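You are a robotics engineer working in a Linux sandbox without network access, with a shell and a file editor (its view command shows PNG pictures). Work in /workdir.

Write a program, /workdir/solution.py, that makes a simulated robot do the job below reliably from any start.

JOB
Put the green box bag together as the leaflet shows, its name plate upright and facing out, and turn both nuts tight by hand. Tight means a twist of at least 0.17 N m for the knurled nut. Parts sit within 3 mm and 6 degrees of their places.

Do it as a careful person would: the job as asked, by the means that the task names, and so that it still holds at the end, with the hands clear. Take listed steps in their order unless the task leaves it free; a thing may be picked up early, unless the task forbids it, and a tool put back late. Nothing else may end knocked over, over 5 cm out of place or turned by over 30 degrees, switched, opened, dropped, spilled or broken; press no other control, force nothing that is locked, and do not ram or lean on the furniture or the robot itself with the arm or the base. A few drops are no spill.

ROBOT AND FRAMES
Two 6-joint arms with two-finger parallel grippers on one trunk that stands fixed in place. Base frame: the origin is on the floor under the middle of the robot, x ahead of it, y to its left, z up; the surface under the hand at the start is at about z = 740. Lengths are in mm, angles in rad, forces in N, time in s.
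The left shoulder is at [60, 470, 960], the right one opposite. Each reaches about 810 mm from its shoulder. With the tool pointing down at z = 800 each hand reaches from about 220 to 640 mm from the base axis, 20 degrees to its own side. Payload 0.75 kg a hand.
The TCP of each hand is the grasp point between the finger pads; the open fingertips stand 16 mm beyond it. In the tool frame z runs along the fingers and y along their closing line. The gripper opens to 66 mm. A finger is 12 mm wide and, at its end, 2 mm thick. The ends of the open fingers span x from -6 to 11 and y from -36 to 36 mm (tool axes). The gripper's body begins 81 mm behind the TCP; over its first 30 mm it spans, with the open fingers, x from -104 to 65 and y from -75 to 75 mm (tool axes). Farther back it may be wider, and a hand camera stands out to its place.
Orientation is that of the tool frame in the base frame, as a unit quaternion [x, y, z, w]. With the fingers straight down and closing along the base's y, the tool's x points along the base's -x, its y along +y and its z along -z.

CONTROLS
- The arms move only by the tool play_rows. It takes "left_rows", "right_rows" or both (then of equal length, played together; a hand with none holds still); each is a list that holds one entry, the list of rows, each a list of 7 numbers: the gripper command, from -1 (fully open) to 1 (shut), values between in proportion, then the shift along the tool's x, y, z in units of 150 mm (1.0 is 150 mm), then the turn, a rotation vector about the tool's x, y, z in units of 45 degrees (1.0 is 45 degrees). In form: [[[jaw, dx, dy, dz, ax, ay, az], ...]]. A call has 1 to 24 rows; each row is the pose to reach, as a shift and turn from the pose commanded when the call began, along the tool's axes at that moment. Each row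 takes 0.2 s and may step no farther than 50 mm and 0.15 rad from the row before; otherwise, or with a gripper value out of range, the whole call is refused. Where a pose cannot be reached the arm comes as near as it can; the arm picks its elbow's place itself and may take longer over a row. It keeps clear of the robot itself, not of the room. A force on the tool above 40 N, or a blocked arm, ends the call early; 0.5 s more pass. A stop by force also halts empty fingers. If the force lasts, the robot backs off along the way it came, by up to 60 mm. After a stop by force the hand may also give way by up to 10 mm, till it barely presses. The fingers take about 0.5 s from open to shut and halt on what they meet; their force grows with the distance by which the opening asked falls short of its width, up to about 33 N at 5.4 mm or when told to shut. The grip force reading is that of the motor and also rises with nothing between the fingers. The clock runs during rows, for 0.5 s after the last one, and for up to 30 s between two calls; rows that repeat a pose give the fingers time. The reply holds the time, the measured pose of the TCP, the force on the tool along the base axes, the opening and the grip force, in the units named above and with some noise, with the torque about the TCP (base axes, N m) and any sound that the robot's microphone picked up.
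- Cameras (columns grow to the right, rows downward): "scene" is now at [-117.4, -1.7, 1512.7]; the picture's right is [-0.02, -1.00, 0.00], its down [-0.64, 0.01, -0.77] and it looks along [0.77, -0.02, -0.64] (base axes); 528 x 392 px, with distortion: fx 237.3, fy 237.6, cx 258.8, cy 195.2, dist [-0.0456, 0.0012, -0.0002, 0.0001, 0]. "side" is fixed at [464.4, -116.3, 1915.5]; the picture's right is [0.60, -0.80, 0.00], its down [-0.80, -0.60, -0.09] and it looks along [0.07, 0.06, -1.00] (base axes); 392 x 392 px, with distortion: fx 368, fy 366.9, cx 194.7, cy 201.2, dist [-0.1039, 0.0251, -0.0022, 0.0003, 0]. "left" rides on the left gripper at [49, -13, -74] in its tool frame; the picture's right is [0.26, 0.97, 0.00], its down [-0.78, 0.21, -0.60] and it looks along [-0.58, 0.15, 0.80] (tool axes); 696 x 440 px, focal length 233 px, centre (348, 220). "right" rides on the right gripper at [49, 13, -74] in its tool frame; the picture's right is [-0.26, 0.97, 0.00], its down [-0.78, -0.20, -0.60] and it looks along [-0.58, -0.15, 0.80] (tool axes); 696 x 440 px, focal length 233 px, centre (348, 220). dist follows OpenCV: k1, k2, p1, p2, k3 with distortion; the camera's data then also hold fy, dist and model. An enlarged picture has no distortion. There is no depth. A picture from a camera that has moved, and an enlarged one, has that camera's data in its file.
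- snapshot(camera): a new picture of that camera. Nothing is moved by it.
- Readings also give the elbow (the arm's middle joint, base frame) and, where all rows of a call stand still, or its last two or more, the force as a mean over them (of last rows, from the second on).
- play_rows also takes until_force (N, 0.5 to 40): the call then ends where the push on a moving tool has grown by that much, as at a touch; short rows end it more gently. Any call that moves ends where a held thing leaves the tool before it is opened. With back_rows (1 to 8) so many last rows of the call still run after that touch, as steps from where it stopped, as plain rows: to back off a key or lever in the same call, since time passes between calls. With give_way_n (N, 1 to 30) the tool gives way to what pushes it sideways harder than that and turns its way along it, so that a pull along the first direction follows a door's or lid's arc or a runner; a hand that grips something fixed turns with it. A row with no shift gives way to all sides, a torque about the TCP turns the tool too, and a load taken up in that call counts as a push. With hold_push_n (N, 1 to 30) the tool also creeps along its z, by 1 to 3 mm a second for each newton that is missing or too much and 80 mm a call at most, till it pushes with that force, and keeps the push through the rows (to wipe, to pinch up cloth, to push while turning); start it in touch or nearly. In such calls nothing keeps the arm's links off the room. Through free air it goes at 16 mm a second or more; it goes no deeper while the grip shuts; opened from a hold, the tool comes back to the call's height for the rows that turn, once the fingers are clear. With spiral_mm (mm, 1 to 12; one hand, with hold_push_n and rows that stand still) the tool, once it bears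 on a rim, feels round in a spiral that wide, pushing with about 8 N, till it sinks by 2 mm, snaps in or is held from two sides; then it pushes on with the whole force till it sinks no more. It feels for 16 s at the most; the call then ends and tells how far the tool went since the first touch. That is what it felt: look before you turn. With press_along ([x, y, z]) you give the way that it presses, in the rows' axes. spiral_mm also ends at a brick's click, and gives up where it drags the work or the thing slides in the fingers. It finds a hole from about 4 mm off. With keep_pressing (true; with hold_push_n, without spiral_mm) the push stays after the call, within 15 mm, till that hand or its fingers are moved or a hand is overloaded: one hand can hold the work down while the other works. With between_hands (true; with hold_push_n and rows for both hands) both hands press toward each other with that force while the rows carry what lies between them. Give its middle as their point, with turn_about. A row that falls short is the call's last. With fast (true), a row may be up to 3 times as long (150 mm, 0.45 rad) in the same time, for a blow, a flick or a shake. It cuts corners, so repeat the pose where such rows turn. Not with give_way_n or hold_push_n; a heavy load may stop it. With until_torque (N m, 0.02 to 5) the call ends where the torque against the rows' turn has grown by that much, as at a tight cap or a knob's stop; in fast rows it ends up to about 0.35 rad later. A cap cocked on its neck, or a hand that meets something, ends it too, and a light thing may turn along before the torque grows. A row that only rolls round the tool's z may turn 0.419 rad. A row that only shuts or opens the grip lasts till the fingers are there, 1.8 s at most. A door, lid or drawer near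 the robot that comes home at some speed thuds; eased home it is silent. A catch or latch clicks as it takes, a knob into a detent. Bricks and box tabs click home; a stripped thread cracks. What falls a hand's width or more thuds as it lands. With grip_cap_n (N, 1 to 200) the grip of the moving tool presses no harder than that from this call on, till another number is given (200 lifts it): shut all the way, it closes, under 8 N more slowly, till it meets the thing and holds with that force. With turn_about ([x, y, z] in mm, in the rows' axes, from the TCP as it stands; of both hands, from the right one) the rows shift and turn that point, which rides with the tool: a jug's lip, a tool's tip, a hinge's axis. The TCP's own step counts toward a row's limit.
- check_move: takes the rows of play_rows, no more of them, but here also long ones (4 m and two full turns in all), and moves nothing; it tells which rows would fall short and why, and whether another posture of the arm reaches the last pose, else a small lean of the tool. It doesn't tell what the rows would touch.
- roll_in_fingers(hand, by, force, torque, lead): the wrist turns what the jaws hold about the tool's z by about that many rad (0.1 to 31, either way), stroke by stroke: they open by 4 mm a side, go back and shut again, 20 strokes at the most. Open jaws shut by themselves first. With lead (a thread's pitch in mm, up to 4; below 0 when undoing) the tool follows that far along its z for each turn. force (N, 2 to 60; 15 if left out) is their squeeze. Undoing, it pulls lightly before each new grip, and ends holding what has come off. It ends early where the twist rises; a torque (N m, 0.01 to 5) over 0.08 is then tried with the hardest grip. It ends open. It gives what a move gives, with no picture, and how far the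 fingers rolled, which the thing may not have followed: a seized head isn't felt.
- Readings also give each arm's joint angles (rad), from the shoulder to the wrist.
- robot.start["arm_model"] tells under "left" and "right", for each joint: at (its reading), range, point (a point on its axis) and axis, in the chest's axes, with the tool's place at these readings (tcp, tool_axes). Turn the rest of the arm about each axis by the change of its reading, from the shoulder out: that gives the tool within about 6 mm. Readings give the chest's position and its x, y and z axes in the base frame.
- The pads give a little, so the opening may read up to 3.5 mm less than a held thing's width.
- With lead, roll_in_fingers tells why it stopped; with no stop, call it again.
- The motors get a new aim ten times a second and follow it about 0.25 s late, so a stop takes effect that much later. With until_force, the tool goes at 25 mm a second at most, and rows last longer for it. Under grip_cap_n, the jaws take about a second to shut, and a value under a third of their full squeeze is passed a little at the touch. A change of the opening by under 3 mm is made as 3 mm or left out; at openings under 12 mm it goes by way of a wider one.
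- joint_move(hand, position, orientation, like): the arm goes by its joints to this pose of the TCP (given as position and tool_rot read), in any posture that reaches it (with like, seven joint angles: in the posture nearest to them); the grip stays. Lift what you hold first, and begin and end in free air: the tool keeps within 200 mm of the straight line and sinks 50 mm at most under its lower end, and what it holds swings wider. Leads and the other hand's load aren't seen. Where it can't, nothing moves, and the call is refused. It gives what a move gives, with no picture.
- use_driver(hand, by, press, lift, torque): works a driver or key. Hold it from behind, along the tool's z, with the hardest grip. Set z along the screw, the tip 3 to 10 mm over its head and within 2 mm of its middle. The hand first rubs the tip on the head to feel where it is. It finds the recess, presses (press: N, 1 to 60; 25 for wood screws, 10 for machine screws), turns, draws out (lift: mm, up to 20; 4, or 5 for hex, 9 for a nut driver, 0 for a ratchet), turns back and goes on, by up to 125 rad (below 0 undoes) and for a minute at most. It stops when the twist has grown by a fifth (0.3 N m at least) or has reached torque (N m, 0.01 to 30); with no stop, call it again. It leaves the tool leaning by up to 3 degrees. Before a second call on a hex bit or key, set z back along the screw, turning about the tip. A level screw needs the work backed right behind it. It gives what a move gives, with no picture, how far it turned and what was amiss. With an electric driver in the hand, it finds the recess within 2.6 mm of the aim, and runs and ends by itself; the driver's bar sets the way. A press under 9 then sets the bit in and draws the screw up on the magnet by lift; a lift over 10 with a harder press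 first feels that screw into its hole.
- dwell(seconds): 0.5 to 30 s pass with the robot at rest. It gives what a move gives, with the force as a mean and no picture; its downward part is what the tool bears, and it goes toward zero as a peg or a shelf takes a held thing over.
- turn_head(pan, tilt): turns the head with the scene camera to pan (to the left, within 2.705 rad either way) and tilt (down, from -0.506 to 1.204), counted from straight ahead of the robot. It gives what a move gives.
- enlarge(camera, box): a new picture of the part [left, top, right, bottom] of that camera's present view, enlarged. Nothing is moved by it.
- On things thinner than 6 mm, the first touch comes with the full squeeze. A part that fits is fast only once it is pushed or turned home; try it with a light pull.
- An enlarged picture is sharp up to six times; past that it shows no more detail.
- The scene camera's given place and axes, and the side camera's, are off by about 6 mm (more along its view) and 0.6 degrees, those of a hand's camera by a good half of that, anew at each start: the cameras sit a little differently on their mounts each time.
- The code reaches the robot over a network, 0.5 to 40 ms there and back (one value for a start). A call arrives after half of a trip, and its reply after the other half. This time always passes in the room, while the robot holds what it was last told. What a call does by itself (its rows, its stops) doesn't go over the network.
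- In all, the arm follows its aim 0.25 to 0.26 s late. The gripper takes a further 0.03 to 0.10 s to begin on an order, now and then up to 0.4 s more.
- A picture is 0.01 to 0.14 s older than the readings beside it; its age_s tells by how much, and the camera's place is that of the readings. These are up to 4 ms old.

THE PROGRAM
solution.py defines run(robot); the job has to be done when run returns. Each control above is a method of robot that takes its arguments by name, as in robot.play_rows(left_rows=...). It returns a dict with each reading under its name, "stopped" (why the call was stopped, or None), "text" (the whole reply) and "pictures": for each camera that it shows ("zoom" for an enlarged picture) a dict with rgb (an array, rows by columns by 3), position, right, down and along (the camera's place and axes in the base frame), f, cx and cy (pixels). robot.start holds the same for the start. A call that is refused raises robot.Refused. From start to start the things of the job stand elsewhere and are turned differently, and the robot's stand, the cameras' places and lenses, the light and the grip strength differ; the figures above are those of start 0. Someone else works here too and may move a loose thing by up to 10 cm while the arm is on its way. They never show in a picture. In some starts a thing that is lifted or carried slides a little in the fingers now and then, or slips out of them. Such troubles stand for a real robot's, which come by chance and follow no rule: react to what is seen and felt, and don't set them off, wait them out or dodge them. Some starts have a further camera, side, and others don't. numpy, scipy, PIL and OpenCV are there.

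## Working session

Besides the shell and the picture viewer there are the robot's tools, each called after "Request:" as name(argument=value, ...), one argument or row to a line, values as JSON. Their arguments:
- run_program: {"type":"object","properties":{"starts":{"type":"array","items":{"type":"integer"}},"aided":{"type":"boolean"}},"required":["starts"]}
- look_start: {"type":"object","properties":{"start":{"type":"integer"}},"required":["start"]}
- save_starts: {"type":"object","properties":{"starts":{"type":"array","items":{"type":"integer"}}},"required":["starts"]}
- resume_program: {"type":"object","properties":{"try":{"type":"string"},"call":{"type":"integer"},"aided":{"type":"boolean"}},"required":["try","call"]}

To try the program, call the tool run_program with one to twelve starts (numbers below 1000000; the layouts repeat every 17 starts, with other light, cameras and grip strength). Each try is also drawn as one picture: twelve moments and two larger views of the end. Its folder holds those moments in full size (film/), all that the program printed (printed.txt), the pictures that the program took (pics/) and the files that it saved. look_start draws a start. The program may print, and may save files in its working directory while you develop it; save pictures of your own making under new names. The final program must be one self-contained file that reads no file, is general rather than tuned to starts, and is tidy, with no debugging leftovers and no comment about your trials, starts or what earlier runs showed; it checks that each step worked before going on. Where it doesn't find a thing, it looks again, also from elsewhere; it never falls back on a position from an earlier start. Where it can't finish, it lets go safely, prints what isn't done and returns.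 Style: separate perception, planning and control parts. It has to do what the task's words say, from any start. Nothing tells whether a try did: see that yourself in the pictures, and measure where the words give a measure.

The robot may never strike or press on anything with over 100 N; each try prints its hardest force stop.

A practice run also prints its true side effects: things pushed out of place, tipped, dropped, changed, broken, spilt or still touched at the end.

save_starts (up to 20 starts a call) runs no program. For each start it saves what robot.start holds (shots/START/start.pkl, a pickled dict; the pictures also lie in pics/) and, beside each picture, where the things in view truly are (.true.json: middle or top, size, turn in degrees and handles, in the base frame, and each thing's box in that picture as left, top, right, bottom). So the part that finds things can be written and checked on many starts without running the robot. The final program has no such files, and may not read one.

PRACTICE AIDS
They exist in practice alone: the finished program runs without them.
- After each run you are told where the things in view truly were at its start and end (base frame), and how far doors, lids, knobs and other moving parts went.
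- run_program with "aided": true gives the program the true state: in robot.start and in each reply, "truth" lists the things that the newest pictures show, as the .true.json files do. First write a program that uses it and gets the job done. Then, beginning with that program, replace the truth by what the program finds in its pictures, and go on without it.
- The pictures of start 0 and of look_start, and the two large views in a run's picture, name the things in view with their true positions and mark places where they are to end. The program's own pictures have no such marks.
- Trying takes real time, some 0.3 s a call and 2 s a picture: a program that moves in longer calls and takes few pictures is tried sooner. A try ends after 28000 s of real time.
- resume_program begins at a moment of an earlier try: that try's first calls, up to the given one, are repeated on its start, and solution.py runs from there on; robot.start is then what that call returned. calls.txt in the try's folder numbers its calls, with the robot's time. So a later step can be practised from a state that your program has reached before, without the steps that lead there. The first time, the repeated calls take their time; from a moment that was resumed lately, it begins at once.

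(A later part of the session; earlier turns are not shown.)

```bash
cd /workdir && wc -l src/* && cat src/a_geometry.py src/b_shapes.py src/c_parts.py
```

```text
    87 src/a_geometry.py
   174 src/b_shapes.py
   222 src/c_parts.py
   101 src/d_robot.py
   150 src/e_edges.py
   238 src/f_world.py
   325 src/g_search.py
   104 src/h_eyes.py
   123 src/i_planning.py
   186 src/j_plans.py
   201 src/k_control.py
   374 src/l_hands.py
   189 src/m_job.py
  2474 total
from functools import lru_cache

import numpy as np
import cv2
from scipy.spatial import ConvexHull
from scipy.spatial.transform import Rotation

# =============================================================================
# Geometry: poses are 4 x 4 matrices, lengths in mm, angles in rad
# =============================================================================

DEG = np.pi / 180
X, Y, UP = np.eye(3)


def turn(vector):
    return cv2.Rodrigues(np.asarray(vector, float))[0]


def rot_x(angle):
    return turn([angle, 0, 0])


def rot_y(angle):
    return turn([0, angle, 0])


def rot_z(angle):
    return turn([0, 0, angle])


def turn_vector(matrix):
    return Rotation.from_matrix(matrix).as_rotvec()


def pose(place=(0, 0, 0), axes=None):
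    result = np.eye(4)
    result[:3, 3] = place
    if axes is not None:
        result[:3, :3] = axes
    return result


def shift(x=0.0, y=0.0, z=0.0):
    return pose((x, y, z))


def raised(a, by):
    return shift(z=by) @ a


def inverse(a):
    return pose(-a[:3, :3].T @ a[:3, 3], a[:3, :3].T)


def apply(a, points):
    return np.asarray(points, float) @ a[:3, :3].T + a[:3, 3]


def nudged(a, step):
    """The pose after a shift step[:3] and a turn step[3:] about its own origin, both in base axes."""
    return pose(a[:3, 3] + step[:3], turn(step[3:]) @ a[:3, :3])


def step_between(a, b):
    """The step that nudges a into b."""
    return np.r_[b[:3, 3] - a[:3, 3], turn_vector(b[:3, :3] @ a[:3, :3].T)]


def yaw_of(a):
    return np.arctan2(a[1, 0], a[0, 0])


def wrapped(angle, period=2 * np.pi):
    return (angle + period / 2) % period - period / 2


def norm(vectors):
    return np.linalg.norm(vectors, axis=-1)


def unit(vectors):
    return vectors / (norm(vectors)[..., None] + 1e-12)


def skew(v):
    return np.array([[0, -v[2], v[1]], [v[2], 0, -v[0]], [-v[1], v[0], 0]])


# =============================================================================
# Models: shapes made of convex pieces, and their edges
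# =============================================================================

# Typical colour, and whether faces that look up are reliably the brighter ones.
MATERIALS = {
    "table": ((185, 172, 160), False), "green": ((42, 78, 52), True), "red": ((135, 24, 32), True),
    "brass": ((160, 112, 38), False), "tan": ((165, 122, 80), True), "steel": ((105, 120, 125), True),
    "glass": ((175, 170, 165), False), "amber": ((165, 78, 28), False), "black": ((30, 28, 28), False),
    "hole": ((70, 50, 25), False),
}
MATERIAL = {name: i for i, name in enumerate(MATERIALS)}


def tone(rgb):
    """Two log colour ratios and the log brightness: differences in them don't depend on the light."""
    r, g, b = np.moveaxis(np.log(np.maximum(np.asarray(rgb, np.float32), 0) + 8), -1, 0)
    return np.stack([r - g, g - b, (r + g + b) / 3], -1)


TONES = tone([colour for colour, _ in MATERIALS.values()])
MATTE = np.array([matte for _, matte in MATERIALS.values()])


def box(xs, ys, zs):
    return np.array([(x, y, z) for x in xs for y in ys for z in zs], float)


def rounded_box(xs, ys, zs, radius):
    arc = np.linspace(0, np.pi / 2, 5)
    ball = np.array([(np.cos(a) * np.cos(b), np.sin(a) * np.cos(b), np.sin(b)) for a in arc for b in arc[:-1]]
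                    + [(0, 0, 1)])
    low, high = np.min([xs, ys, zs], 1), np.max([xs, ys, zs], 1)
    core = (high - low) / 2 - radius
    return np.vstack([(low + high) / 2 + sign * (core + radius * ball) for sign in box(*[(-1, 1)] * 3)])


def circle(x, y, z, radius, sides=32):
    a = np.arange(sides) * 2 * np.pi / sides
    return np.c_[x + radius * np.cos(a), y + radius * np.sin(a), np.full(sides, z)]


def lathe(x, y, profile, sides=32):
    return np.vstack([circle(x, y, z, radius, sides) for radius, z in profile])


def mirrored(points, x=1, y=1):
    return points * np.array([x, y, 1])


def meets_box(eye, rays, low, high):
    t1, t2 = (low - eye) / rays, (high - eye) / rays
    return np.maximum(np.minimum(t1, t2).max(1), 0) < np.maximum(t1, t2).min(1)


class Shape:
    """pieces: (material, points) of convex pieces. marks: (material, other material, loop, face normal) of
    outlines on a flat face, running anticlockwise round the first material. trust tells which points on the
    edges are modelled well enough to measure by."""

    def __init__(self, pieces, marks=(), grain=2.0, trust=None):
        self.points = np.vstack([p for _, p in pieces] + [m[2] for m in marks])
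        self.materials = [MATERIAL[m] for m, _ in pieces]
        self.low, self.high = self.points.min(0), self.points.max(0)
        self.planes, self.bounds, self.corners = [], [], []
        edges, first = [], 0
        for piece, (material, points) in enumerate(pieces):
            hull = ConvexHull(points)
            self.planes.append(hull.equations[np.unique(hull.equations.round(4), axis=0, return_index=True)[1]])
            self.bounds.append((points.min(0), points.max(0)))
            self.corners.append(points[hull.vertices])
            for face, corners in enumerate(hull.simplices):
                for k, other in enumerate(hull.neighbors[face]):
                    a, b = hull.equations[face, :3], hull.equations[other, :3]
                    if other > face and a @ b < 0.9999:
                        edges.append((*(np.delete(corners, k) + first), *a, *b, MATERIAL[material], -1, piece))
            first += len(points)
        for material, other, loop, normal in marks:
            for k in range(len(loop)):
                edges.append((first + k, first + (k + 1) % len(loop), *normal, *normal,
                              MATERIAL[material], MATERIAL[other], -1))
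            first += len(loop)
        self._cut(np.array(edges), grain)
        self.cloud = self.at[np.unique((self.at / 3.5).round(), axis=0, return_index=True)[1]]
        self.trusted = np.ones(len(self.at), bool) if trust is None else trust(self.at)
        self.middle = (self.low + self.high) / 2
        self.hull = self.points[ConvexHull(self.points).vertices]

    def _cut(self, edges, grain):
        """Cuts the edges into short bits and leaves out those where two pieces join."""
        ends = edges[:, :2].astype(int)
        lengths = norm(self.points[ends[:, 1]] - self.points[ends[:, 0]])
        counts = np.ceil(lengths / grain).astype(int)
        index = np.repeat(np.arange(len(edges)), counts)
        share = np.concatenate([(np.arange(n) + 0.5) / n for n in counts])
        a, b = self.points[ends[index, 0]], self.points[ends[index, 1]]
        at, n1, n2 = a + share[:, None] * (b - a), edges[index, 2:5], edges[index, 5:8]
        beside = unit(n2 - n1 * np.sum(n1 * n2, 1)[:, None]), unit(n1 - n2 * np.sum(n1 * n2, 1)[:, None])
        free = ~(self.contains(at + 0.2 * n2 - 0.05 * beside[1]) | self.contains(at + 0.2 * n1 - 0.05 * beside[0]))
        index = index[free]
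        self.at, self.along, self.n1, self.n2 = at[free], unit(b - a)[free], n1[free], n2[free]
        self.length = (lengths / counts)[index]
        self.inner, self.outer, self.piece = edges[index, 8:].astype(int).T
        self.sharp = np.sum(self.n1 * self.n2, 1) < 0.8

    def skin(self, count):
        """Points spread evenly over the faces that look out into the open, with their normals and materials."""
        hulls = [ConvexHull(corners) for corners in self.corners]
        faces = np.vstack([hull.points[hull.simplices] for hull in hulls])
        normals = np.vstack([hull.equations[:, :3] for hull in hulls])
        materials = np.repeat(self.materials, [len(hull.simplices) for hull in hulls])
        areas = norm(np.cross(faces[:, 1] - faces[:, 0], faces[:, 2] - faces[:, 0]))
        rng = np.random.default_rng(0)
        face = rng.choice(len(faces), 30 * count, p=areas / areas.sum())
        points = np.sum(faces[face] * rng.dirichlet(np.ones(3), len(face))[..., None], 1)
        shut_in = np.any([self.contains(points + way * normals[face]) for way in (0.3, *range(2, 160, 2))], 0)
        gaps, picked = np.where(shut_in, -1, 1e9), []
        for _ in range(count):
            picked.append(gaps.argmax())
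            gaps = np.minimum(gaps, norm(points - points[picked[-1]]) + 20 * norm(normals[face] - normals[face[picked[-1]]]))
        return points[picked], normals[face[picked]], materials[face[picked]]

    def contains(self, points):
        inside = np.zeros(len(points), bool)
        for planes, (low, high) in zip(self.planes, self.bounds):
            near = np.flatnonzero(((points > low) & (points < high)).all(1))
            inside[near] |= (points[near] @ planes[:, :3].T + planes[:, 3]).max(1) < 0
        return inside

    def distance(self, points, within=40.0):
        """How far the nearest of the points is from the shape (a little short of that near its corners)."""
        least = within
        for planes, (low, high) in zip(self.planes, self.bounds):
            near = points[((points > low - least) & (points < high + least)).all(1)]
            if len(near):
                least = min(least, (near @ planes[:, :3].T + planes[:, 3]).max(1).min())
        return least

    def cast(self, eye, rays, skip=-1):
        """Where eye + t * ray first meets the shape, but for each ray's piece to skip: t, material and normal."""
        first, material, normal = np.full(len(rays), np.inf), np.zeros(len(rays), int), np.zeros((len(rays), 3))
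        rays = np.where(np.abs(rays) < 1e-9, 1e-9, rays)
        if not meets_box(eye, rays, self.low, self.high).any():
            return first, material, normal
        for piece, (planes, bounds, stuff) in enumerate(zip(self.planes, self.bounds, self.materials)):
            near = np.flatnonzero(meets_box(eye, rays, *bounds) & (skip != piece))
            if not len(near):
                continue
            rate = rays[near] @ planes[:, :3].T
            t = -(planes[:, :3] @ eye + planes[:, 3]) / np.where(np.abs(rate) < 1e-9, 1e-9, rate)
            entries = np.where(rate <= -1e-9, t, -np.inf)
            enter, leave = entries.max(1), np.where(rate > -1e-9, t, np.inf).min(1)
            hit = (enter < leave) & (enter > 0) & (enter < first[near])
            first[near[hit]], material[near[hit]] = enter[hit], stuff
            normal[near[hit]] = planes[entries[hit].argmax(1), :3]
        return first, material, normal

    def edges_seen_from(self, eye):
        """Bits of outline, crease and mark that face the eye; with each the normal of its nearer face, the way
        across it that leads off that face, and whether it is outline."""
        view = unit(eye - self.at)
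        c1, c2 = np.sum(self.n1 * view, 1), np.sum(self.n2 * view, 1)
        outline = c1 * c2 < 0
        mark = self.outer >= 0
        index = np.flatnonzero((outline | ((np.minimum(c1, c2) > 0.08) & (self.sharp | mark))) & self.trusted)
        swap = (c2 > c1)[index, None]
        near, far = np.where(swap, self.n2[index], self.n1[index]), np.where(swap, self.n1[index], self.n2[index])
        off = np.cross(self.along[index], near)
        off *= np.where(mark[index] | (np.sum(off * far, 1) > 0), 1, -1)[:, None]
        across = unit(np.cross(self.along[index], view[index]))
        across *= np.sign(np.sum(across * off, 1))[:, None]
        return index, near, far, across, outline[index]


# =============================================================================
# Models: the parts. x runs along a part, -y is its front, and the origin is the middle of its underside
# =============================================================================

TABLE = 740.0
BAG_TOP, STUD_X, STUD_TOP = 105.0, 95.0, 134.0
BOTH = (1, -1)


def rib(inner, outer, ys, bottom, top, tip, taper):
    """One side of a groove; its top slopes away from the groove."""
    return np.vstack([box((inner, outer), ys, (bottom, top - taper)),
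                      box((outer + np.sign(inner - outer) * tip, outer), ys, (top,))])


def walls(material, outside, cavity_x, cavity_y, floor):
    """An open box with the given outside, as five convex pieces."""
    ends, sides = outside.copy(), outside.copy()
    ends[:, 0] = np.where(outside[:, 0] < 0, cavity_x, outside[:, 0])
    sides[:, 0] = np.sign(outside[:, 0]) * cavity_x
    sides[:, 1] = np.where(outside[:, 1] < 0, cavity_y, outside[:, 1])
    pieces = [mirrored(ends, x=s) for s in BOTH] + [mirrored(sides, y=s) for s in BOTH]
    return [(material, p) for p in pieces + [box((-cavity_x, cavity_x), (-cavity_y, cavity_y), (0, floor))]]


def stud_holes(z, radius):
    return [("hole", "brass", circle(s * STUD_X, 0, z, radius, 24), UP) for s in BOTH]


def bag_shape():
    pieces = walls("green", rounded_box((-110, 110), (-36, 36), (0, BAG_TOP), 4.9), 79.9, 31, 9)
    pieces.append(("brass", box((-29, 29), (-44, -36), (66.9, 70.4))))
    for s in BOTH:
        pieces += [("brass", lathe(s * STUD_X, 0, [(2.95, BAG_TOP), (2.95, STUD_TOP - 1), (2, STUD_TOP)], 24)),
                   ("brass", box((s * 25.6, s * 29), (-44, -36), (70.4, 102.7))),
                   ("brass", box((s * 21.6, s * 25.6), (-44, -41.3), (70.4, 99.8)))]
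    return Shape(pieces, trust=lambda p: p[:, 2] > 12)


# Too little light gets this deep into the bag to show any edges.
SHADE = Shape([("black", box((-79, 79), (-30, 30), (10, 82)))], grain=50)


@lru_cache(None)
def lining_shape(width=61):
    """A grip across the lining squashes it to a smaller width."""
    pieces = walls("tan", box((-79.5, 79.5), (-30.5, 30.5), (0, 96)), 76.5, 27.5, 3)
    pieces += [("tan", rib(x + k * 2.9, x + k * 6, (s * 24.5, s * 27.5), 3, 94.6, 1.15, 4.7))
               for x in (33.85, -33.85) for k in BOTH for s in BOTH]
    return Shape([(material, points * [1, width / 61, 1]) for material, points in pieces],
                 trust=lambda p: (p[:, 2] > 70) | (np.abs(p[:, 0]) > 79) | (np.abs(p[:, 1]) > width / 2 - 0.5))


def divider_shape():
    return Shape([("red", box((-27.1, 27.1), (-2.4, 2.4), (0, 90)))]
                 + [("red", rib(k * 3, k * 6.2, (s * 2.4, s * 5.6), 0, 90, 1.1, 4.3)) for k in BOTH for s in BOTH])


GLASS = np.array([26.2, 39.3])


def mirror_shape():
    glass = np.array([(x * GLASS[0], -2.45, 44 + z * GLASS[1]) for x, z in ((-1, -1), (1, -1), (1, 1), (-1, 1))])
    return Shape([("steel", box((-30.9, 30.9), (-2.45, 2.45), (0, 88)))],
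                 [("glass", "steel", mirrored(glass, s, s), (0, -s, 0)) for s in BOTH])


# The name on the plate's front, in cells 0.5 mm wide and 1 mm high.
LETTERING = np.array([[" .+#".index(cell) for cell in row] for row in (
    "                                                                            ",
    "   ....   ..              .+.                                               ",
    "  .+##+  .+#+.            .++.                                              ",
    "   +##+  .###.    ..  ....+++.  ...         .....    ..   ..     ..   ...   ",
    "   +##+. .##+.   +##+.++..+##. .+##.  ... .+++.+++  +##. .+#+.  .##. .+#+.  ",
    "   +##+   +##+   +##+.   .###+  +###....  +##+.+++  +##.  +##.  +##.  +##.  ",
    "  .###+   .###.  +##.     ###+   +###+.   +##+.     +##.  +##.  +##.  +##+  ",
    "  .###+   .##+.  +##.    .###+    +##+.   .##+.     +##.  +##.  +##.  +##+  ",
    "   .++.  ....    .++.     .++.    .++.     .....    .++.  .++.  ....  ..+.  ",
    "                                                                            ")], np.float32)


def plate_shape():
    return Shape([("brass", box((-25, 25), (-1.75, 1.75), (0, 32)))], grain=1)


def rim_shape():
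    return Shape([("brass", box((s * 72.5, s * 112), (-44, 44), (0, 6))) for s in BOTH]
                 + [("brass", box((-72.5, 72.5), (s * 25.05, s * 44), (0, 6))) for s in BOTH], stud_holes(6, 3.9))


def handle_shape():
    b = np.arange(16) * np.pi / 8
    rings = [np.c_[(63.2 + 6.84 * np.cos(b)) * np.cos(a), 6.84 * np.sin(b), 3.3 + (62.8 + 6.84 * np.cos(b)) * np.sin(a)]
             for a in np.linspace(0, np.pi, 17)[1:-1]]
    return Shape([("brass", box((s * 51.2, s * 109), (-12.9, 12.9), (0, 5.5))) for s in BOTH]
                 + [("brass", lathe(s * 62.7, 0, [(8.2, 5.5), (8.2, 15)], 16)) for s in BOTH]
                 + [("amber", np.vstack(pair)) for pair in zip(rings, rings[1:])], stud_holes(5.5, 3.8),
                 trust=lambda p: (p[:, 2] > 20) | ((p[:, 2] < 6) & (np.hypot(np.abs(p[:, 0]) - 62.7, p[:, 1]) > 9)))


def washer_shape():
    return Shape([("red", lathe(0, 0, [(11.5, 0), (12.5, 1), (12.5, 7), (11.5, 8)], 48))],
                 [("red", "red", circle(0, 0, 8, 4.2, 24), UP)], grain=1)


def nut_shape():
    dome = [(12.5 * np.cos(a), 12 + 10.8 * np.sin(a)) for a in np.linspace(0.15, 1.45, 9)]
    return Shape([("brass", lathe(0, 0, [(12.5, 0), (12.5, 12)] + dome, 48))],
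                 [("hole", "brass", circle(0, 0, 0, 4.2, 24)[::-1], -UP)], grain=1)


HOLDER_SLOTS = {"divider 1": -101.0, "divider 2": -34.0, "mirror": 38.0, "plate": 106.0}


def holder_shape():
    clips = [("tan", box((x + k * apart - 5, x + k * apart + 5), (s * 3, s * 9), (6, top)))
             for x, apart, top in zip(HOLDER_SLOTS.values(), (17, 17, 20, 15), (24, 24, 24, 16))
             for k in BOTH for s in BOTH]
    return Shape([("tan", box((-135, 135), (-22, 22), (0, 6)))] + clips, trust=lambda p: np.abs(p[:, 1]) > 10)


def rest_shape():
    return Shape([("tan", box((s * 74, s * 86), (-50, 50), (0, 14))) for s in BOTH]
                 + [("tan", box((-74, 74), (-6, 6), (0, 4)))])


class Pinch:
    """Two opposite faces to hold a part by. point lies between the pads, which close along across and come in
    along inward; steady: good enough to fit the part with; soft: the faces give under a squeeze."""

    def __init__(self, point, across, width, inward=(0, 0, -1), cost=0.0, steady=True, soft=False):
        y, z = np.asarray(across, float), np.asarray(inward, float)
        self.frame = pose(point, np.c_[np.cross(y, z), y, z])
        self.width, self.cost, self.steady, self.soft = width, cost, steady, soft


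class Kind:
    """A kind of part. alike: the poses in which it looks and fits the same. tumbles: the other ways it may lie."""

    def __init__(self, shape, pinches=(), alike=(np.eye(4),), tumbles=(), is_round=False):
        self.shape, self.pinches, self.alike, self.is_round = shape, pinches, alike, is_round
        self.flips = [np.eye(4)] + [half_turn(axis, shape.middle[2]) for axis in (Y, UP, X)]
        self.rests = [shift(z=-(shape.points @ axes[2]).min()) @ pose(axes=axes) for axes in (np.eye(3), *tumbles)]


def half_turn(axis, z=0.0):
    return shift(z=z) @ pose(axes=turn(np.pi * np.asarray(axis))) @ shift(z=-z)


def round_pinches(z):
    return [Pinch((0, 0, z), rot_z(a) @ Y, 25) for a in np.arange(12) * 15 * DEG]


def edge_pinches(z, width):
    return [Pinch((0, 0, z), X, width, cost=4)]


REVERSIBLE = (np.eye(4), half_turn(UP))
FALLEN = (rot_x(90 * DEG), rot_x(-90 * DEG))
ON_END, TOPSY = rot_y(90 * DEG), rot_x(180 * DEG)
KINDS = {
    "bag": Kind(bag_shape(), [Pinch((s * STUD_X, 0, 92), X, 30) for s in BOTH]),
    "lining": Kind(lining_shape(), [Pinch((0, 0, 86), Y, 61, soft=True)]
                   + [Pinch((s * 78, 0, 78), X, 3, cost=2, steady=False) for s in BOTH]
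                   + [Pinch((0, s * 29, 78), Y, 3, cost=1, steady=False) for s in BOTH], REVERSIBLE, (FALLEN[0], ON_END, TOPSY)),
    "divider": Kind(divider_shape(), [Pinch((0, 0, 80), Y, 12)] + edge_pinches(80, 54.2), REVERSIBLE, (FALLEN[0], ON_END)),
    "mirror": Kind(mirror_shape(), [Pinch((0, 0, 78), Y, 4.9)] + edge_pinches(78, 61.8), REVERSIBLE, (FALLEN[0], ON_END)),
    "plate": Kind(plate_shape(), [Pinch((0, 0, 27), Y, 3.5)] + edge_pinches(26, 50), tumbles=FALLEN),
    "rim": Kind(rim_shape(), [Pinch((0, s * 34.5, 5.5), Y, 19) for s in BOTH]
                + [Pinch((s * 92.2, 0, 5.5), X, 39.5, cost=2, steady=False) for s in BOTH], REVERSIBLE),
    "handle": Kind(handle_shape(), [Pinch((0, 0, 67), rot_x(a * DEG) @ Y, 13.7, rot_x(a * DEG) @ -UP,
                                          (a / 15) ** 2, a == 0) for a in range(-45, 46, 5)], REVERSIBLE, (rot_x(96 * DEG),)),
    "washer": Kind(washer_shape(), round_pinches(6.5), tumbles=FALLEN[:1], is_round=True),
    "nut": Kind(nut_shape(), round_pinches(10.5), tumbles=(rot_x(86 * DEG), rot_x(163 * DEG)), is_round=True),
    "holder": Kind(holder_shape()),
    "rest": Kind(rest_shape()),
}

# What the two stands carry at first, and where.
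STOCK = {"holder": {name: shift(x, 0, 6) for name, x in HOLDER_SLOTS.items()}, "rest": {"rim": shift(z=14)}}

# Where each part sits in the bag, in the leaflet's order.
SEATS = {
    "lining": shift(z=9),
    "divider 1": pose((-33.85, 0, 12), rot_z(90 * DEG)), "divider 2": pose((33.85, 0, 12), rot_z(90 * DEG)),
    "mirror": shift(z=12), "plate": shift(0, -38.6, 70.4), "rim": shift(z=105), "handle": shift(z=111),
    "washer 1": shift(-STUD_X, 0, 117), "washer 2": shift(STUD_X, 0, 117),
    "nut 1": shift(-STUD_X, 0, 125), "nut 2": shift(STUD_X, 0, 125),
}
THINGS = ("bag", *STOCK, *SEATS)
NUTS = ("nut 1", "nut 2")
THREAD_PITCH = 1.0


class Fit:
    """How a part goes in. entry: how far above its seat it begins to engage. hosts: what it slides into.
    snug: along which of its x and y it has next to no play. bias: where to aim beside the seat, along y.
    last: the way that it slides by itself, because the fingers don't fit into the bag beside it.
    top: where to press if it sticks."""

    def __init__(self, entry, top, hosts=("bag",), snug=(0, 0), bias=0.0, last=0.0):
        self.entry, self.top, self.hosts = entry, top, hosts
        self.snug, self.bias, self.last = np.array([*snug, 0]), bias, last


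FITS = {
    "lining": Fit(96, (0, 29, 96), snug=(1, 1), last=19),
    "divider": Fit(93, (0, 0, 90), ("lining",), (1, 0)),
    "mirror": Fit(90, (0, 0, 88), ("divider 1", "divider 2"), (1, 0)),
    "plate": Fit(32.3, (0, 0, 32), snug=(1, 0), bias=0.8, last=15),
    "rim": Fit(29, (0, 31, 6)), "handle": Fit(23, (0, 0, 73)), "washer": Fit(17, (0, 9, 8)), "nut": Fit(9, (0, 0, 23)),
}


def fit_of(name):
    return FITS[name.split()[0]]


def kind_of(name):
    return KINDS[name.split()[0]]
```

```bash
cd /workdir && cat src/d_robot.py src/e_edges.py src/f_world.py
```

```text
# =============================================================================
# Models: the robot
# =============================================================================

HANDS = ("left", "right")
SIDE = {"left": 1, "right": -1}
SHOULDER = {hand: np.array([60.0, 470.0 * side, 960.0]) for hand, side in SIDE.items()}
UPPER_ARM, FOREARM, TOOL_LENGTH = np.array([59.55, 0.0, 300.0]), 300.0, 199.8
JOINT_LOW = np.array([-3.0, -1.75, 0.40, -2.6, 0.35, -2.95])
JOINT_HIGH = np.array([3.0, 1.15, 3.00, 2.6, 2.15, 2.95])
WIDEST = 66.0
PAD = np.array([3.5, 0.0, 11.0])

FINGER_TIP = np.vstack([box((-1.44, 8.45), (0, 1.47), (15.9,)), box((-21.2, 19.95), (5.38, 25.26), (-40,))])
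FINGER_ROOT = np.vstack([FINGER_TIP[4:], box((-24, 29), (7, 32), (-56, -81))])
FINGERS = [Shape([("black", mirrored(p, y=s)) for p in (FINGER_TIP, FINGER_ROOT)], grain=4) for s in BOTH]
OPEN_FINGERS = Shape([("black", mirrored(FINGER_TIP + Y * WIDEST / 2, y=s)) for s in BOTH],
                     grain=1, trust=lambda p: p[:, 2] > -30)
HAND_BODY = Shape([("black", box(*sides)) for sides in (
    ((-34, 34), (-76, 76), (-135, -75)), ((30, 66), (-27, 27), (-105, -65)),
    ((-104, -30), (-30, 30), (-155, -100)), ((-40, 40), (-40, 40), (-230, -135)))], grain=8)
LINK = Shape([("black", box((-32, 32), (-38, 38), (0, 300)))], grain=10)
BASE_PLATE = Shape([("black", box((-150, 180), (-700, 700), (TABLE, 833)))], grain=8)


def other(hand):
    return "left" if hand == "right" else "right"


def links(hand, q):
    """The frames of the six joints (each before its link), their axes, and the tool's pose."""
    frames, axes, now = [], [], pose(SHOULDER[hand])
    offsets = (0, 0, 0), UPPER_ARM, (0, 0, FOREARM), (0, 0, 0), (0, 0, 0), (0, 0, TOOL_LENGTH)
    for angle, rolls, offset in zip(q, (1, 0, 0, 1, 0, 1), offsets):
        axis = np.array([0.0, 1 - rolls, -SIDE[hand] * rolls])
        now = now @ pose(axes=turn(axis * angle))
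        frames.append(now)
        axes.append(now[:3, :3] @ axis)
        now = now @ pose(offset)
    return np.array(frames), np.array(axes), now


def forward(hand, q):
    return links(hand, q)[2]


def jacobian(hand, q, point=None):
    """How a point riding on the tool (the TCP if none) shifts and turns with the joints."""
    frames, axes, tool = links(hand, q)
    return np.vstack([np.cross(axes, (tool[:3, 3] if point is None else point) - frames[:, :3, 3]).T, axes.T])


def weight_on_joints(hand, q):
    """Roughly the torque (N m) of the arm's own weight on each joint."""
    frames, axes, tool = links(hand, q)
    at = frames[:, :3, 3]
    masses = (1, 0.3 * at[1] + 0.7 * at[2], 0.8), (2, (at[2] + at[3]) / 2, 0.75), (5, (at[4] + tool[:3, 3]) / 2, 0.9)
    return sum(np.sum(axes * np.cross(place - at, -0.0098 * mass * UP), 1) * (np.arange(6) <= last)
               for last, place, mass in masses)


def backward(hand, tool):
    """Joint angles for a pose, with the elbow up and the wrist bent down."""
    spin = -SIDE[hand]
    wrist = tool[:3, 3] - TOOL_LENGTH * tool[:3, 2] - SHOULDER[hand]
    upper, crook = norm(UPPER_ARM), np.arctan2(UPPER_ARM[0], UPPER_ARM[2])
    bend = np.arccos(np.clip((wrist @ wrist - upper ** 2 - FOREARM ** 2) / (2 * upper * FOREARM), -1, 0.998))
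    waist = np.arctan2(wrist[1], wrist[0])
    lift = (np.arctan2(np.hypot(*wrist[:2]), wrist[2]) - crook
            - np.arctan2(FOREARM * np.sin(bend), upper + FOREARM * np.cos(bend)))
    m = (rot_z(waist) @ rot_y(lift + bend + crook)).T @ tool[:3, :3]
    return np.array([spin * waist, lift, bend + crook, spin * np.arctan2(m[1, 2], m[0, 2]),
                     np.arccos(np.clip(m[2, 2], -1, 1)), spin * np.arctan2(m[2, 1], -m[2, 0])])


def room_in_joints(q):
    """How far the nearest joint is from the end of its easy range; below zero the pose is out of reach."""
    return np.minimum(q - JOINT_LOW, JOINT_HIGH - q).min()


def pointing_down(yaw=0.0, lean=0.0):
    """Tool axes with the camera facing along yaw, and the wrist leaning back to the camera's side."""
    return rot_z(yaw) @ rot_y(np.pi - lean)


def camera_mount(hand):
    """The hand camera's pose in the tool frame, as built."""
    side = SIDE[hand]
    axes = np.array([[0.256 * side, 0.967, 0], [-0.776, 0.2055 * side, -0.596], [-0.576, 0.153 * side, 0.803]]).T
    return pose((48.3, -12.75 * side, -73.8), Rotation.from_matrix(axes).as_matrix())


def finger_bodies(tool, gap):
    return [(finger, tool @ shift(y=s * gap / 2)) for finger, s in zip(FINGERS, BOTH)]


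def arm_bodies(hand, q, tool):
    frames = links(hand, q)[0]
    return [(HAND_BODY, tool), (LINK, frames[2]), (LINK, frames[1] @ pose(axes=rot_y(11 * DEG)))]


# =============================================================================
# Perception: the edges of a known shape in a picture
# =============================================================================

class Picture:
    """A picture without distortion, from the named camera."""

    def __init__(self, camera, data):
        rgb = np.ascontiguousarray(data["rgb"][..., :3])
        self.camera = camera + " camera"
        self.f, self.centre = float(data["f"]), np.array([data["cx"], data["cy"]], float) - 0.5
        if "dist" in data:
            lens = np.array([[self.f, 0, self.centre[0]], [0, data["fy"], self.centre[1]], [0, 0, 1]])
            plain = np.array([[self.f, 0, self.centre[0]], [0, self.f, self.centre[1]], [0, 0, 1]])
            rgb = cv2.undistort(rgb, lens, np.asarray(data["dist"], float), None, plain)
        self.smooth = cv2.GaussianBlur(rgb.astype(np.float32), (0, 0), 0.7)
        self.size = np.array(rgb.shape[1::-1])
        axes = np.array([data["right"], data["down"], data["along"]], float).T
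        self.given = pose(data["position"], Rotation.from_matrix(axes).as_matrix())

    def pixels(self, eye, points):
        local = apply(inverse(eye), points)
        return self.centre + self.f * local[..., :2] / np.maximum(local[..., 2:], 1.0)

    def holds(self, pixels, margin=3):
        return ((pixels > margin) & (pixels < self.size - 1 - margin)).all(-1)

    def colours(self, pixels):
        """Colours at a table (two axes) of pixels."""
        return cv2.remap(self.smooth, np.ascontiguousarray(pixels, np.float32), None, cv2.INTER_LINEAR,
                         borderMode=cv2.BORDER_REPLICATE)


def cast(bodies, origin, rays, skip=-1):
    """First hits of rays on (shape, pose) bodies, skipping pieces of the first: t, material and normal."""
    first, material, normal = np.full(len(rays), np.inf), np.zeros(len(rays), int), np.zeros((len(rays), 3))
    for shape, place in bodies:
        t, m, n = shape.cast(apply(inverse(place), origin), rays @ place[:3, :3], skip)
        nearer, skip = t < first, -1
        first[nearer], material[nearer], normal[nearer] = t[nearer], m[nearer], n[nearer] @ place[:3, :3].T
    return first, material, normal


class Edges:
    """Sample points on those edges of the first body that a picture should show, with the change of tone across
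    each, and how far each moves across itself (pixels) as the body shifts and turns."""

    def __init__(self, picture, eye, bodies, most=350):
        shape, place = bodies[0]
        origin, axes = eye[:3, 3], place[:3, :3]
        index, near, far, across, outline = shape.edges_seen_from(apply(inverse(place), origin))
        points = apply(place, shape.at[index])
        depth = (points - origin) @ eye[:3, 2]
        span = shape.length[index] * norm(np.cross(shape.along[index] @ axes.T, unit(points - origin)))
        span *= picture.f / np.maximum(depth, 1) * (picture.holds(picture.pixels(eye, points)) & (depth > 25))
        spacing = max(3.0, span.sum() / (2.5 * most))
        pick = np.flatnonzero(np.diff(np.floor(np.cumsum(span) / spacing), prepend=0) > 0)
        index, points, depth, outline = index[pick], points[pick], depth[pick], outline[pick]
        near, far, across = near[pick] @ axes.T, far[pick] @ axes.T, across[pick] @ axes.T
        aside = across * (1.5 * depth / picture.f)[:, None]
        rays = np.vstack([points + aside, points, points - aside]) - origin
        t, material, normal = cast(bodies, origin, rays, np.tile(shape.piece[index], 3))
        hidden_by = (1 - t.reshape(3, -1)) * norm(points - origin)
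        seen = (hidden_by[1] < 0.6) & (hidden_by.max(0) < 1.0 + 6 * norm(aside))
        inner = shape.inner[index]
        outer = np.where(outline, material[:len(index)], np.where(shape.outer[index] >= 0, shape.outer[index], inner))
        change = TONES[outer] - TONES[inner]
        shading = 0.5 * (np.where(outline, normal[:len(index), 2], far[:, 2]) - near[:, 2])
        change[:, 2] = np.where(inner == outer, shading * MATTE[inner], change[:, 2])
        self.picture, self.points, self.change = picture, points[seen], change[seen]
        self.same, self.scale = (inner == outer)[seen], picture.f / depth[seen]
        grazed = shape.sharp[index] & (np.sum(near * unit(origin - points), 1) < 0.5)
        self.faint = self.same | ((inner == MATERIAL["brass"]) & (grazed | (outer == MATERIAL["black"])))[seen]
        self.pixels = picture.pixels(eye, self.points)
        tangent = unit(picture.pixels(eye, self.points + 0.1 * shape.along[index[seen]] @ axes.T) - self.pixels)
        self.normal = tangent[:, ::-1] * [1, -1]
        outward = picture.pixels(eye, self.points + 0.1 * across[seen]) - self.pixels
        self.normal *= np.sign(np.sum(self.normal * outward, 1))[:, None]
        flat = (self.pixels - picture.centre) / picture.f
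        slope = (np.c_[self.normal, -np.sum(self.normal * flat, 1)] * self.scale[:, None]) @ eye[:3, :3].T
        self.rows = np.c_[slope, np.cross(self.points - place[:3, 3], slope)]

    def __len__(self):
        return len(self.points)

    def doubt(self, covariance):
        """How unsure (pixels) the place of each sample is."""
        return np.sqrt(np.sum(self.rows @ covariance * self.rows, 1))

    def profiles(self, reach):
        """For each sample and each offset across it (pixels): how well an edge there fits, and its exact offset."""
        offsets = np.arange(-reach - 3, reach + 4)
        line = self.pixels[:, None] + offsets[None, :, None] * self.normal[:, None]
        tangent = self.normal[:, None, ::-1] * [1, -1]
        strip = sum(self.picture.colours(line + k * tangent) for k in (-2.4, -1.2, 0, 1.2, 2.4)) / 5
        steep = norm(strip[:, 2:] - strip[:, :-2])
        before, here, after = steep[:, 1:-3], steep[:, 2:-2], steep[:, 3:-1]
        peak = (here >= before) & (here > after)
        exact = offsets[3:-3] + peak * 0.5 * (after - before) / (np.abs(2 * here - before - after) + 1e-6)
        contrast = np.maximum(here - 2.5, 0) / (strip[:, 3:-3].mean(2) + 30)
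        tones = tone(strip)
        found = (tones[:, 6:] + tones[:, 5:-1] - tones[:, :-6] - tones[:, 1:-5]) / 2
        stress = np.where(self.same[:, None], [0.0, 0.0, 1.0], [1.0, 1.0, 0.06])
        size = np.sum(self.change ** 2 * stress, 1)
        part = np.sum(found * (self.change * stress)[:, None], 2) / (size[:, None] + 1e-6)
        agree = np.where(self.same[:, None], np.clip(0.3 + part * 4, 0, 0.8), np.clip(part * 2.5, 0.03, 1))
        agree = np.where(size[:, None] < 0.03, 0.5, agree)
        return peak * agree * contrast / (contrast + 0.06) * self.picture.holds(line[:, 3:-3], 1), exact

    def search(self, covariance, pull):
        """The step that best puts the samples on edges, out of those that the covariance and the pull toward the
        expected pose allow; by rounds of random trials that close in."""
        information = np.linalg.inv(covariance)
        reach = int(np.clip(3.5 * self.doubt(covariance).max(), 8, 130))
        scores = self.profiles(reach)[0].astype(np.float32)
        rng, mean, first_cell = np.random.default_rng(0), np.zeros(6), np.arange(len(self)) * scores.shape[1]
        covariance = covariance * 2
        for _ in range(9):
            blur = np.clip(0.25 * np.median(self.doubt(covariance)), 1.0, 8.0)
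            soft = scores.copy()
            for k in range(1, min(int(2.5 * blur), reach) + 1):
                fade = np.float32(np.exp(-0.5 * (k / blur) ** 2))
                soft[:, k:] = np.maximum(soft[:, k:], fade * scores[:, :-k])
                soft[:, :-k] = np.maximum(soft[:, :-k], fade * scores[:, k:])
            soft[:, [0, -1]] = 0
            trials = rng.multivariate_normal(mean, covariance, 1500, method="eigh", check_valid="ignore")
            trials[0] = mean
            cells = np.clip(trials @ self.rows.T + reach + 0.5, 0, 2 * reach).astype(int)
            merit = 150 * soft.ravel()[cells + first_cell].mean(1)
            merit += trials @ pull - 0.5 * np.sum(trials @ information * trials, 1)
            best = trials[np.argsort(-merit)[:40]]
            mean = best[:15].mean(0)
            covariance = 0.9 * (best - mean).T @ (best - mean) / len(best) + 0.1 * covariance
        return mean

    def refine(self, covariance, pull, width):
        """Least squares on the edges within a width (pixels) of the samples: the step, what the edges tell about
        the pose (information), and the share of the samples that lie on an edge."""
        scores, exact = self.profiles(int(3 * width) + 3)
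        noise = np.hypot(0.4, 0.12 * self.scale)
        window, step = np.hypot(width, noise)[:, None], np.zeros(6)
        for _ in range(6):
            chance = scores * np.exp(-0.5 * ((exact - (self.rows @ step)[:, None]) / window) ** 2)
            target = np.sum(chance ** 3 * exact, 1) / (np.sum(chance ** 3, 1) + 1e-12)
            weight = chance.max(1) / (6 * noise ** 2)
            told = self.rows.T @ (self.rows * weight[:, None])
            step = np.linalg.solve(np.linalg.inv(covariance) + told, pull + self.rows.T @ (weight * target))
        return step, told, np.average(chance.max(1) > 0.15, weights=np.where(self.faint, 0.25, 1.0))


# =============================================================================
# Perception: where everything is, and how surely
# =============================================================================

ENOUGH_EDGES = 0.55


def spread(across, up, tilt, yaw):
    """Six standard deviations of a pose, from mm and degrees."""
    return np.array([across, across, up, tilt * DEG, tilt * DEG, yaw * DEG])


def lever(offset):
    """Carries a step over to a point that lies this far from the one it was told for."""
    result = np.eye(6)
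    result[:3, 3:] = -skew(offset)
    return result


def in_axes(place):
    return np.kron(np.eye(2), place[:3, :3])


class World:
    """A Kalman filter over a tree of frames. Hands ride on arms whose errors are learnt as it goes, cameras on
    hands, and things stand on the table (None), ride on a hand, or sit on a stand or in the bag."""

    ARM_ERRORS = np.r_[[0.025] * 6, 5, 5, 5, 0.001, 0.0015, 0.004, 0.004]  # joint zeros, base shift, sag
    TOOL_WOBBLE = spread(0.35, 0.35, 0.12, 0.1)
    PICTURE_ERROR = spread(0.1, 0.15, 0.12, 0.08)

    def __init__(self, scene_camera):
        frames = (*HANDS, "left camera", "right camera", "scene camera", *THINGS)
        arm = len(self.ARM_ERRORS)
        self.arm_slot = {hand: slice(k * arm, (k + 1) * arm) for k, hand in enumerate(HANDS)}
        self.slot = {name: slice(2 * arm + 6 * k, 2 * arm + 6 * k + 6) for k, name in enumerate(frames)}
        self.covariance = np.diag(np.r_[self.ARM_ERRORS, self.ARM_ERRORS, np.zeros(6 * len(frames))] ** 2)
        self.errors = {hand: np.zeros(arm) for hand in HANDS}
        self.parent, self.local, self.joints, self.gap = {}, {}, {}, {}
        self.shapes = {name: kind_of(name).shape for name in THINGS} | {hand: OPEN_FINGERS for hand in HANDS}
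        self.put("scene camera", scene_camera, spread(6, 6, 0.6, 0.6))
        for hand in HANDS:
            self.put(hand, np.eye(4), self.TOOL_WOBBLE)
            self.put(hand + " camera", camera_mount(hand), spread(2.8, 2.8, 0.3, 0.3), hand)
        for stand, stock in STOCK.items():
            for part, offset in stock.items():
                self.put(part, offset, spread(1.0, 0.2, 0.7, 0.7), stand)

    # --- the tree -------------------------------------------------------------------------------------------

    def put(self, name, local, doubt, parent=None):
        """Starts afresh with a frame."""
        slot = self.slot[name]
        self.parent[name], self.local[name] = parent, local
        self.covariance[slot, :] = self.covariance[:, slot] = 0
        self.covariance[slot, slot] = np.diag(doubt ** 2)

    def forget(self, name):
        self.local.pop(name, None)

    def flip(self, name, flip):
        """A thing turns out to lie another way round than was thought."""
        change = np.eye(len(self.covariance))
        change[self.slot[name], self.slot[name]] = lever(self.local[name][:3, :3] @ flip[:3, 3])
        self.local[name], self.covariance = self.local[name] @ flip, change @ self.covariance @ change.T

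    def swap(self, a, b):
        """Two like things on the table change names."""
        order = np.arange(len(self.covariance))
        order[self.slot[a]], order[self.slot[b]] = order[self.slot[b]].copy(), order[self.slot[a]].copy()
        self.covariance = self.covariance[np.ix_(order, order)]
        self.local[a], self.local[b] = self.local[b], self.local[a]

    def knows(self, name):
        return name is None or (name in self.local and self.knows(self.parent[name]))

    def things(self):
        return [name for name in THINGS if self.knows(name)]

    def load_of(self, name):
        """The parts that a thing carries, and where; also while its own place isn't known."""
        return {part: self.local[part] for part in SEATS if part in self.local and self.parent[part] == name}

    def in_bag(self, name):
        return name in self.load_of("bag")

    def riding_on(self, frame):
        """The things that move with a frame."""
        own = [name for name in THINGS if name in self.local and self.parent[name] == frame]
        return own + [name for child in own for name in self.riding_on(child)]

    def _true_joints(self, hand, q):
        errors = self.errors[hand]
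        return q + errors[:6] + np.r_[0, errors[9:], 0] * weight_on_joints(hand, q)

    def _base(self, name):
        """The pose of what a frame rides on."""
        if name in HANDS:
            return pose(self.errors[name][6:9]) @ forward(name, self._true_joints(name, self.joints[name]))
        return np.eye(4) if self.parent[name] is None else self.place(self.parent[name])

    def place(self, name):
        return self._base(name) @ self.local[name]

    def relative(self, frame, name):
        return inverse(self.place(frame)) @ self.place(name)

    def joints_for(self, hand, tool):
        """What the joints read when the tool is truly at this pose."""
        true = backward(hand, pose(-self.errors[hand][6:9]) @ tool @ inverse(self.local[hand]))
        return 2 * true - self._true_joints(hand, true)

    def tool_at(self, hand, q):
        return pose(self.errors[hand][6:9]) @ forward(hand, self._true_joints(hand, q)) @ self.local[hand]

    def _slope(self, name, point):
        """How a point riding on a frame shifts and turns with the filter's state."""
        rows = np.zeros((6, len(self.covariance)))
        while name is not None:
            rows[:, self.slot[name]] = lever(point - self.place(name)[:3, 3]) @ in_axes(self._base(name))
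            if name in HANDS:
                q = self.joints[name]
                joints = jacobian(name, self._true_joints(name, q), point)
                rows[:, self.arm_slot[name]] = np.c_[joints, np.eye(6, 3), (joints * weight_on_joints(name, q))[:, 1:5]]
            name = self.parent[name]
        return rows

    def _relative_slope(self, frame, name):
        origin = self.place(name)[:3, 3]
        return self._slope(name, origin) - self._slope(frame, origin)

    def doubt(self, frame, name):
        """The covariance of a thing's pose as against a frame, in base axes."""
        rows = self._relative_slope(frame, name)
        return rows @ self.covariance @ rows.T

    def attach(self, name, parent):
        """From now on the thing moves with another frame."""
        place, rows = self.place(name), self._relative_slope(parent, name)
        self.parent[name] = parent
        base = self._base(name)
        self.local[name] = inverse(base) @ place
        change = np.eye(len(self.covariance))
        change[self.slot[name]] = in_axes(base).T @ rows
        self.covariance = change @ self.covariance @ change.T

    def shake(self, name, doubt, about=None):
        """A thing may have moved by about this much, in the axes and round the origin of a pose (else its own)."""
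        place = self.place(name)
        about = place if about is None else about
        rows = in_axes(self._base(name)).T @ lever(place[:3, 3] - about[:3, 3]) @ in_axes(about)
        self.covariance[self.slot[name], self.slot[name]] += rows * doubt ** 2 @ rows.T

    def _move(self, state):
        self.errors = {hand: self.errors[hand] + state[self.arm_slot[hand]] for hand in HANDS}
        self.local = {name: nudged(local, state[self.slot[name]]) for name, local in self.local.items()}

    def know(self, name, frame, place, doubt):
        """Takes in that a thing is at a place, within a doubt in that place's axes, as against a frame."""
        axes = in_axes(place).T
        rows = axes @ self._relative_slope(frame, name)
        gain = self.covariance @ rows.T @ np.linalg.inv(rows @ self.covariance @ rows.T + np.diag(doubt ** 2))
        self._move(gain @ axes @ step_between(self.place(name), place))
        self.covariance -= gain @ rows @ self.covariance

    def read(self, hand, q, gap):
        """New readings. What the arm's model leaves unexplained changes as the arm moves."""
        keep = np.exp(-norm(q - self.joints.get(hand, q)) / 0.6)
        slot = self.slot[hand]
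        self.joints[hand], self.gap[hand] = q, gap
        self.local[hand] = nudged(np.eye(4), keep * step_between(np.eye(4), self.local[hand]))
        self.covariance[slot, :] *= keep
        self.covariance[:, slot] *= keep
        self.covariance[slot, slot] += np.diag((1 - keep ** 2) * self.TOOL_WOBBLE ** 2)

    def snapshot(self):
        return dict(self.errors), dict(self.local), dict(self.parent), self.covariance.copy()

    def restore(self, saved):
        self.errors, self.local, self.parent = (dict(part) for part in saved[:3])
        self.covariance = saved[3].copy()

    # --- measuring ------------------------------------------------------------------------------------------

    def bodies(self, names):
        return [(self.shapes[name], self.place(name)) for name in names]

    def in_the_way(self, camera, name):
        """All that may hide a thing from a camera, or lie behind it."""
        bodies = self.bodies([thing for thing in self.things() if thing != name]) + [(BASE_PLATE, np.eye(4))]
        if self.knows("bag"):
            bodies.append((SHADE, self.place("bag")))
        for hand in HANDS:
            tool = self.place(hand)
            if name != hand:
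                bodies += finger_bodies(tool, self.gap[hand])
            if camera != hand + " camera":
                bodies += arm_bodies(hand, self.joints[hand], tool)
        return bodies

    def edges(self, picture, name, extra=np.zeros(6)):
        bodies = [(self.shapes[name], nudged(self.place(name), extra))] + self.in_the_way(picture.camera, name)
        return Edges(picture, self.place(picture.camera), bodies)

    def measure(self, picture, name):
        """Fits a thing (or a hand's open fingers) to a picture, and keeps the result if enough of its edges are
        there. Returns that share, or None if too little of the thing is in view."""
        saved, rows = self.snapshot(), self._relative_slope(picture.camera, name)
        prior = rows @ self.covariance @ rows.T + np.diag(self.PICTURE_ERROR ** 2)
        information, step = np.linalg.inv(prior), np.zeros(6)
        gain = self.covariance @ rows.T @ information
        edges = self.edges(picture, name)
        if len(edges) < 25:
            return None
        doubt = np.median(edges.doubt(prior))
        for width in [None] * (int(doubt > 0.8) + int(doubt > 8)) + [2.5, 1.5, 1.0]:
            if width is None:
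                step = step + edges.search(prior, -information @ step)
            else:
                change, told, share = edges.refine(prior, -information @ step, width)
                step = step + change
            self.restore(saved)
            self._move(gain @ step)
            edges = self.edges(picture, name, step - rows @ gain @ step)
            if len(edges) < 15:
                share = 0.0
                break
        if share < ENOUGH_EDGES:
            self.restore(saved)
            return share
        rows = self._relative_slope(picture.camera, name)
        prior = rows @ self.covariance @ rows.T + np.diag(self.PICTURE_ERROR ** 2)
        gain = self.covariance @ rows.T @ np.linalg.inv(prior)
        self.covariance -= gain @ (prior - np.linalg.inv(np.linalg.inv(prior) + told)) @ gain.T
        self.covariance = (self.covariance + self.covariance.T) / 2
        return share
```

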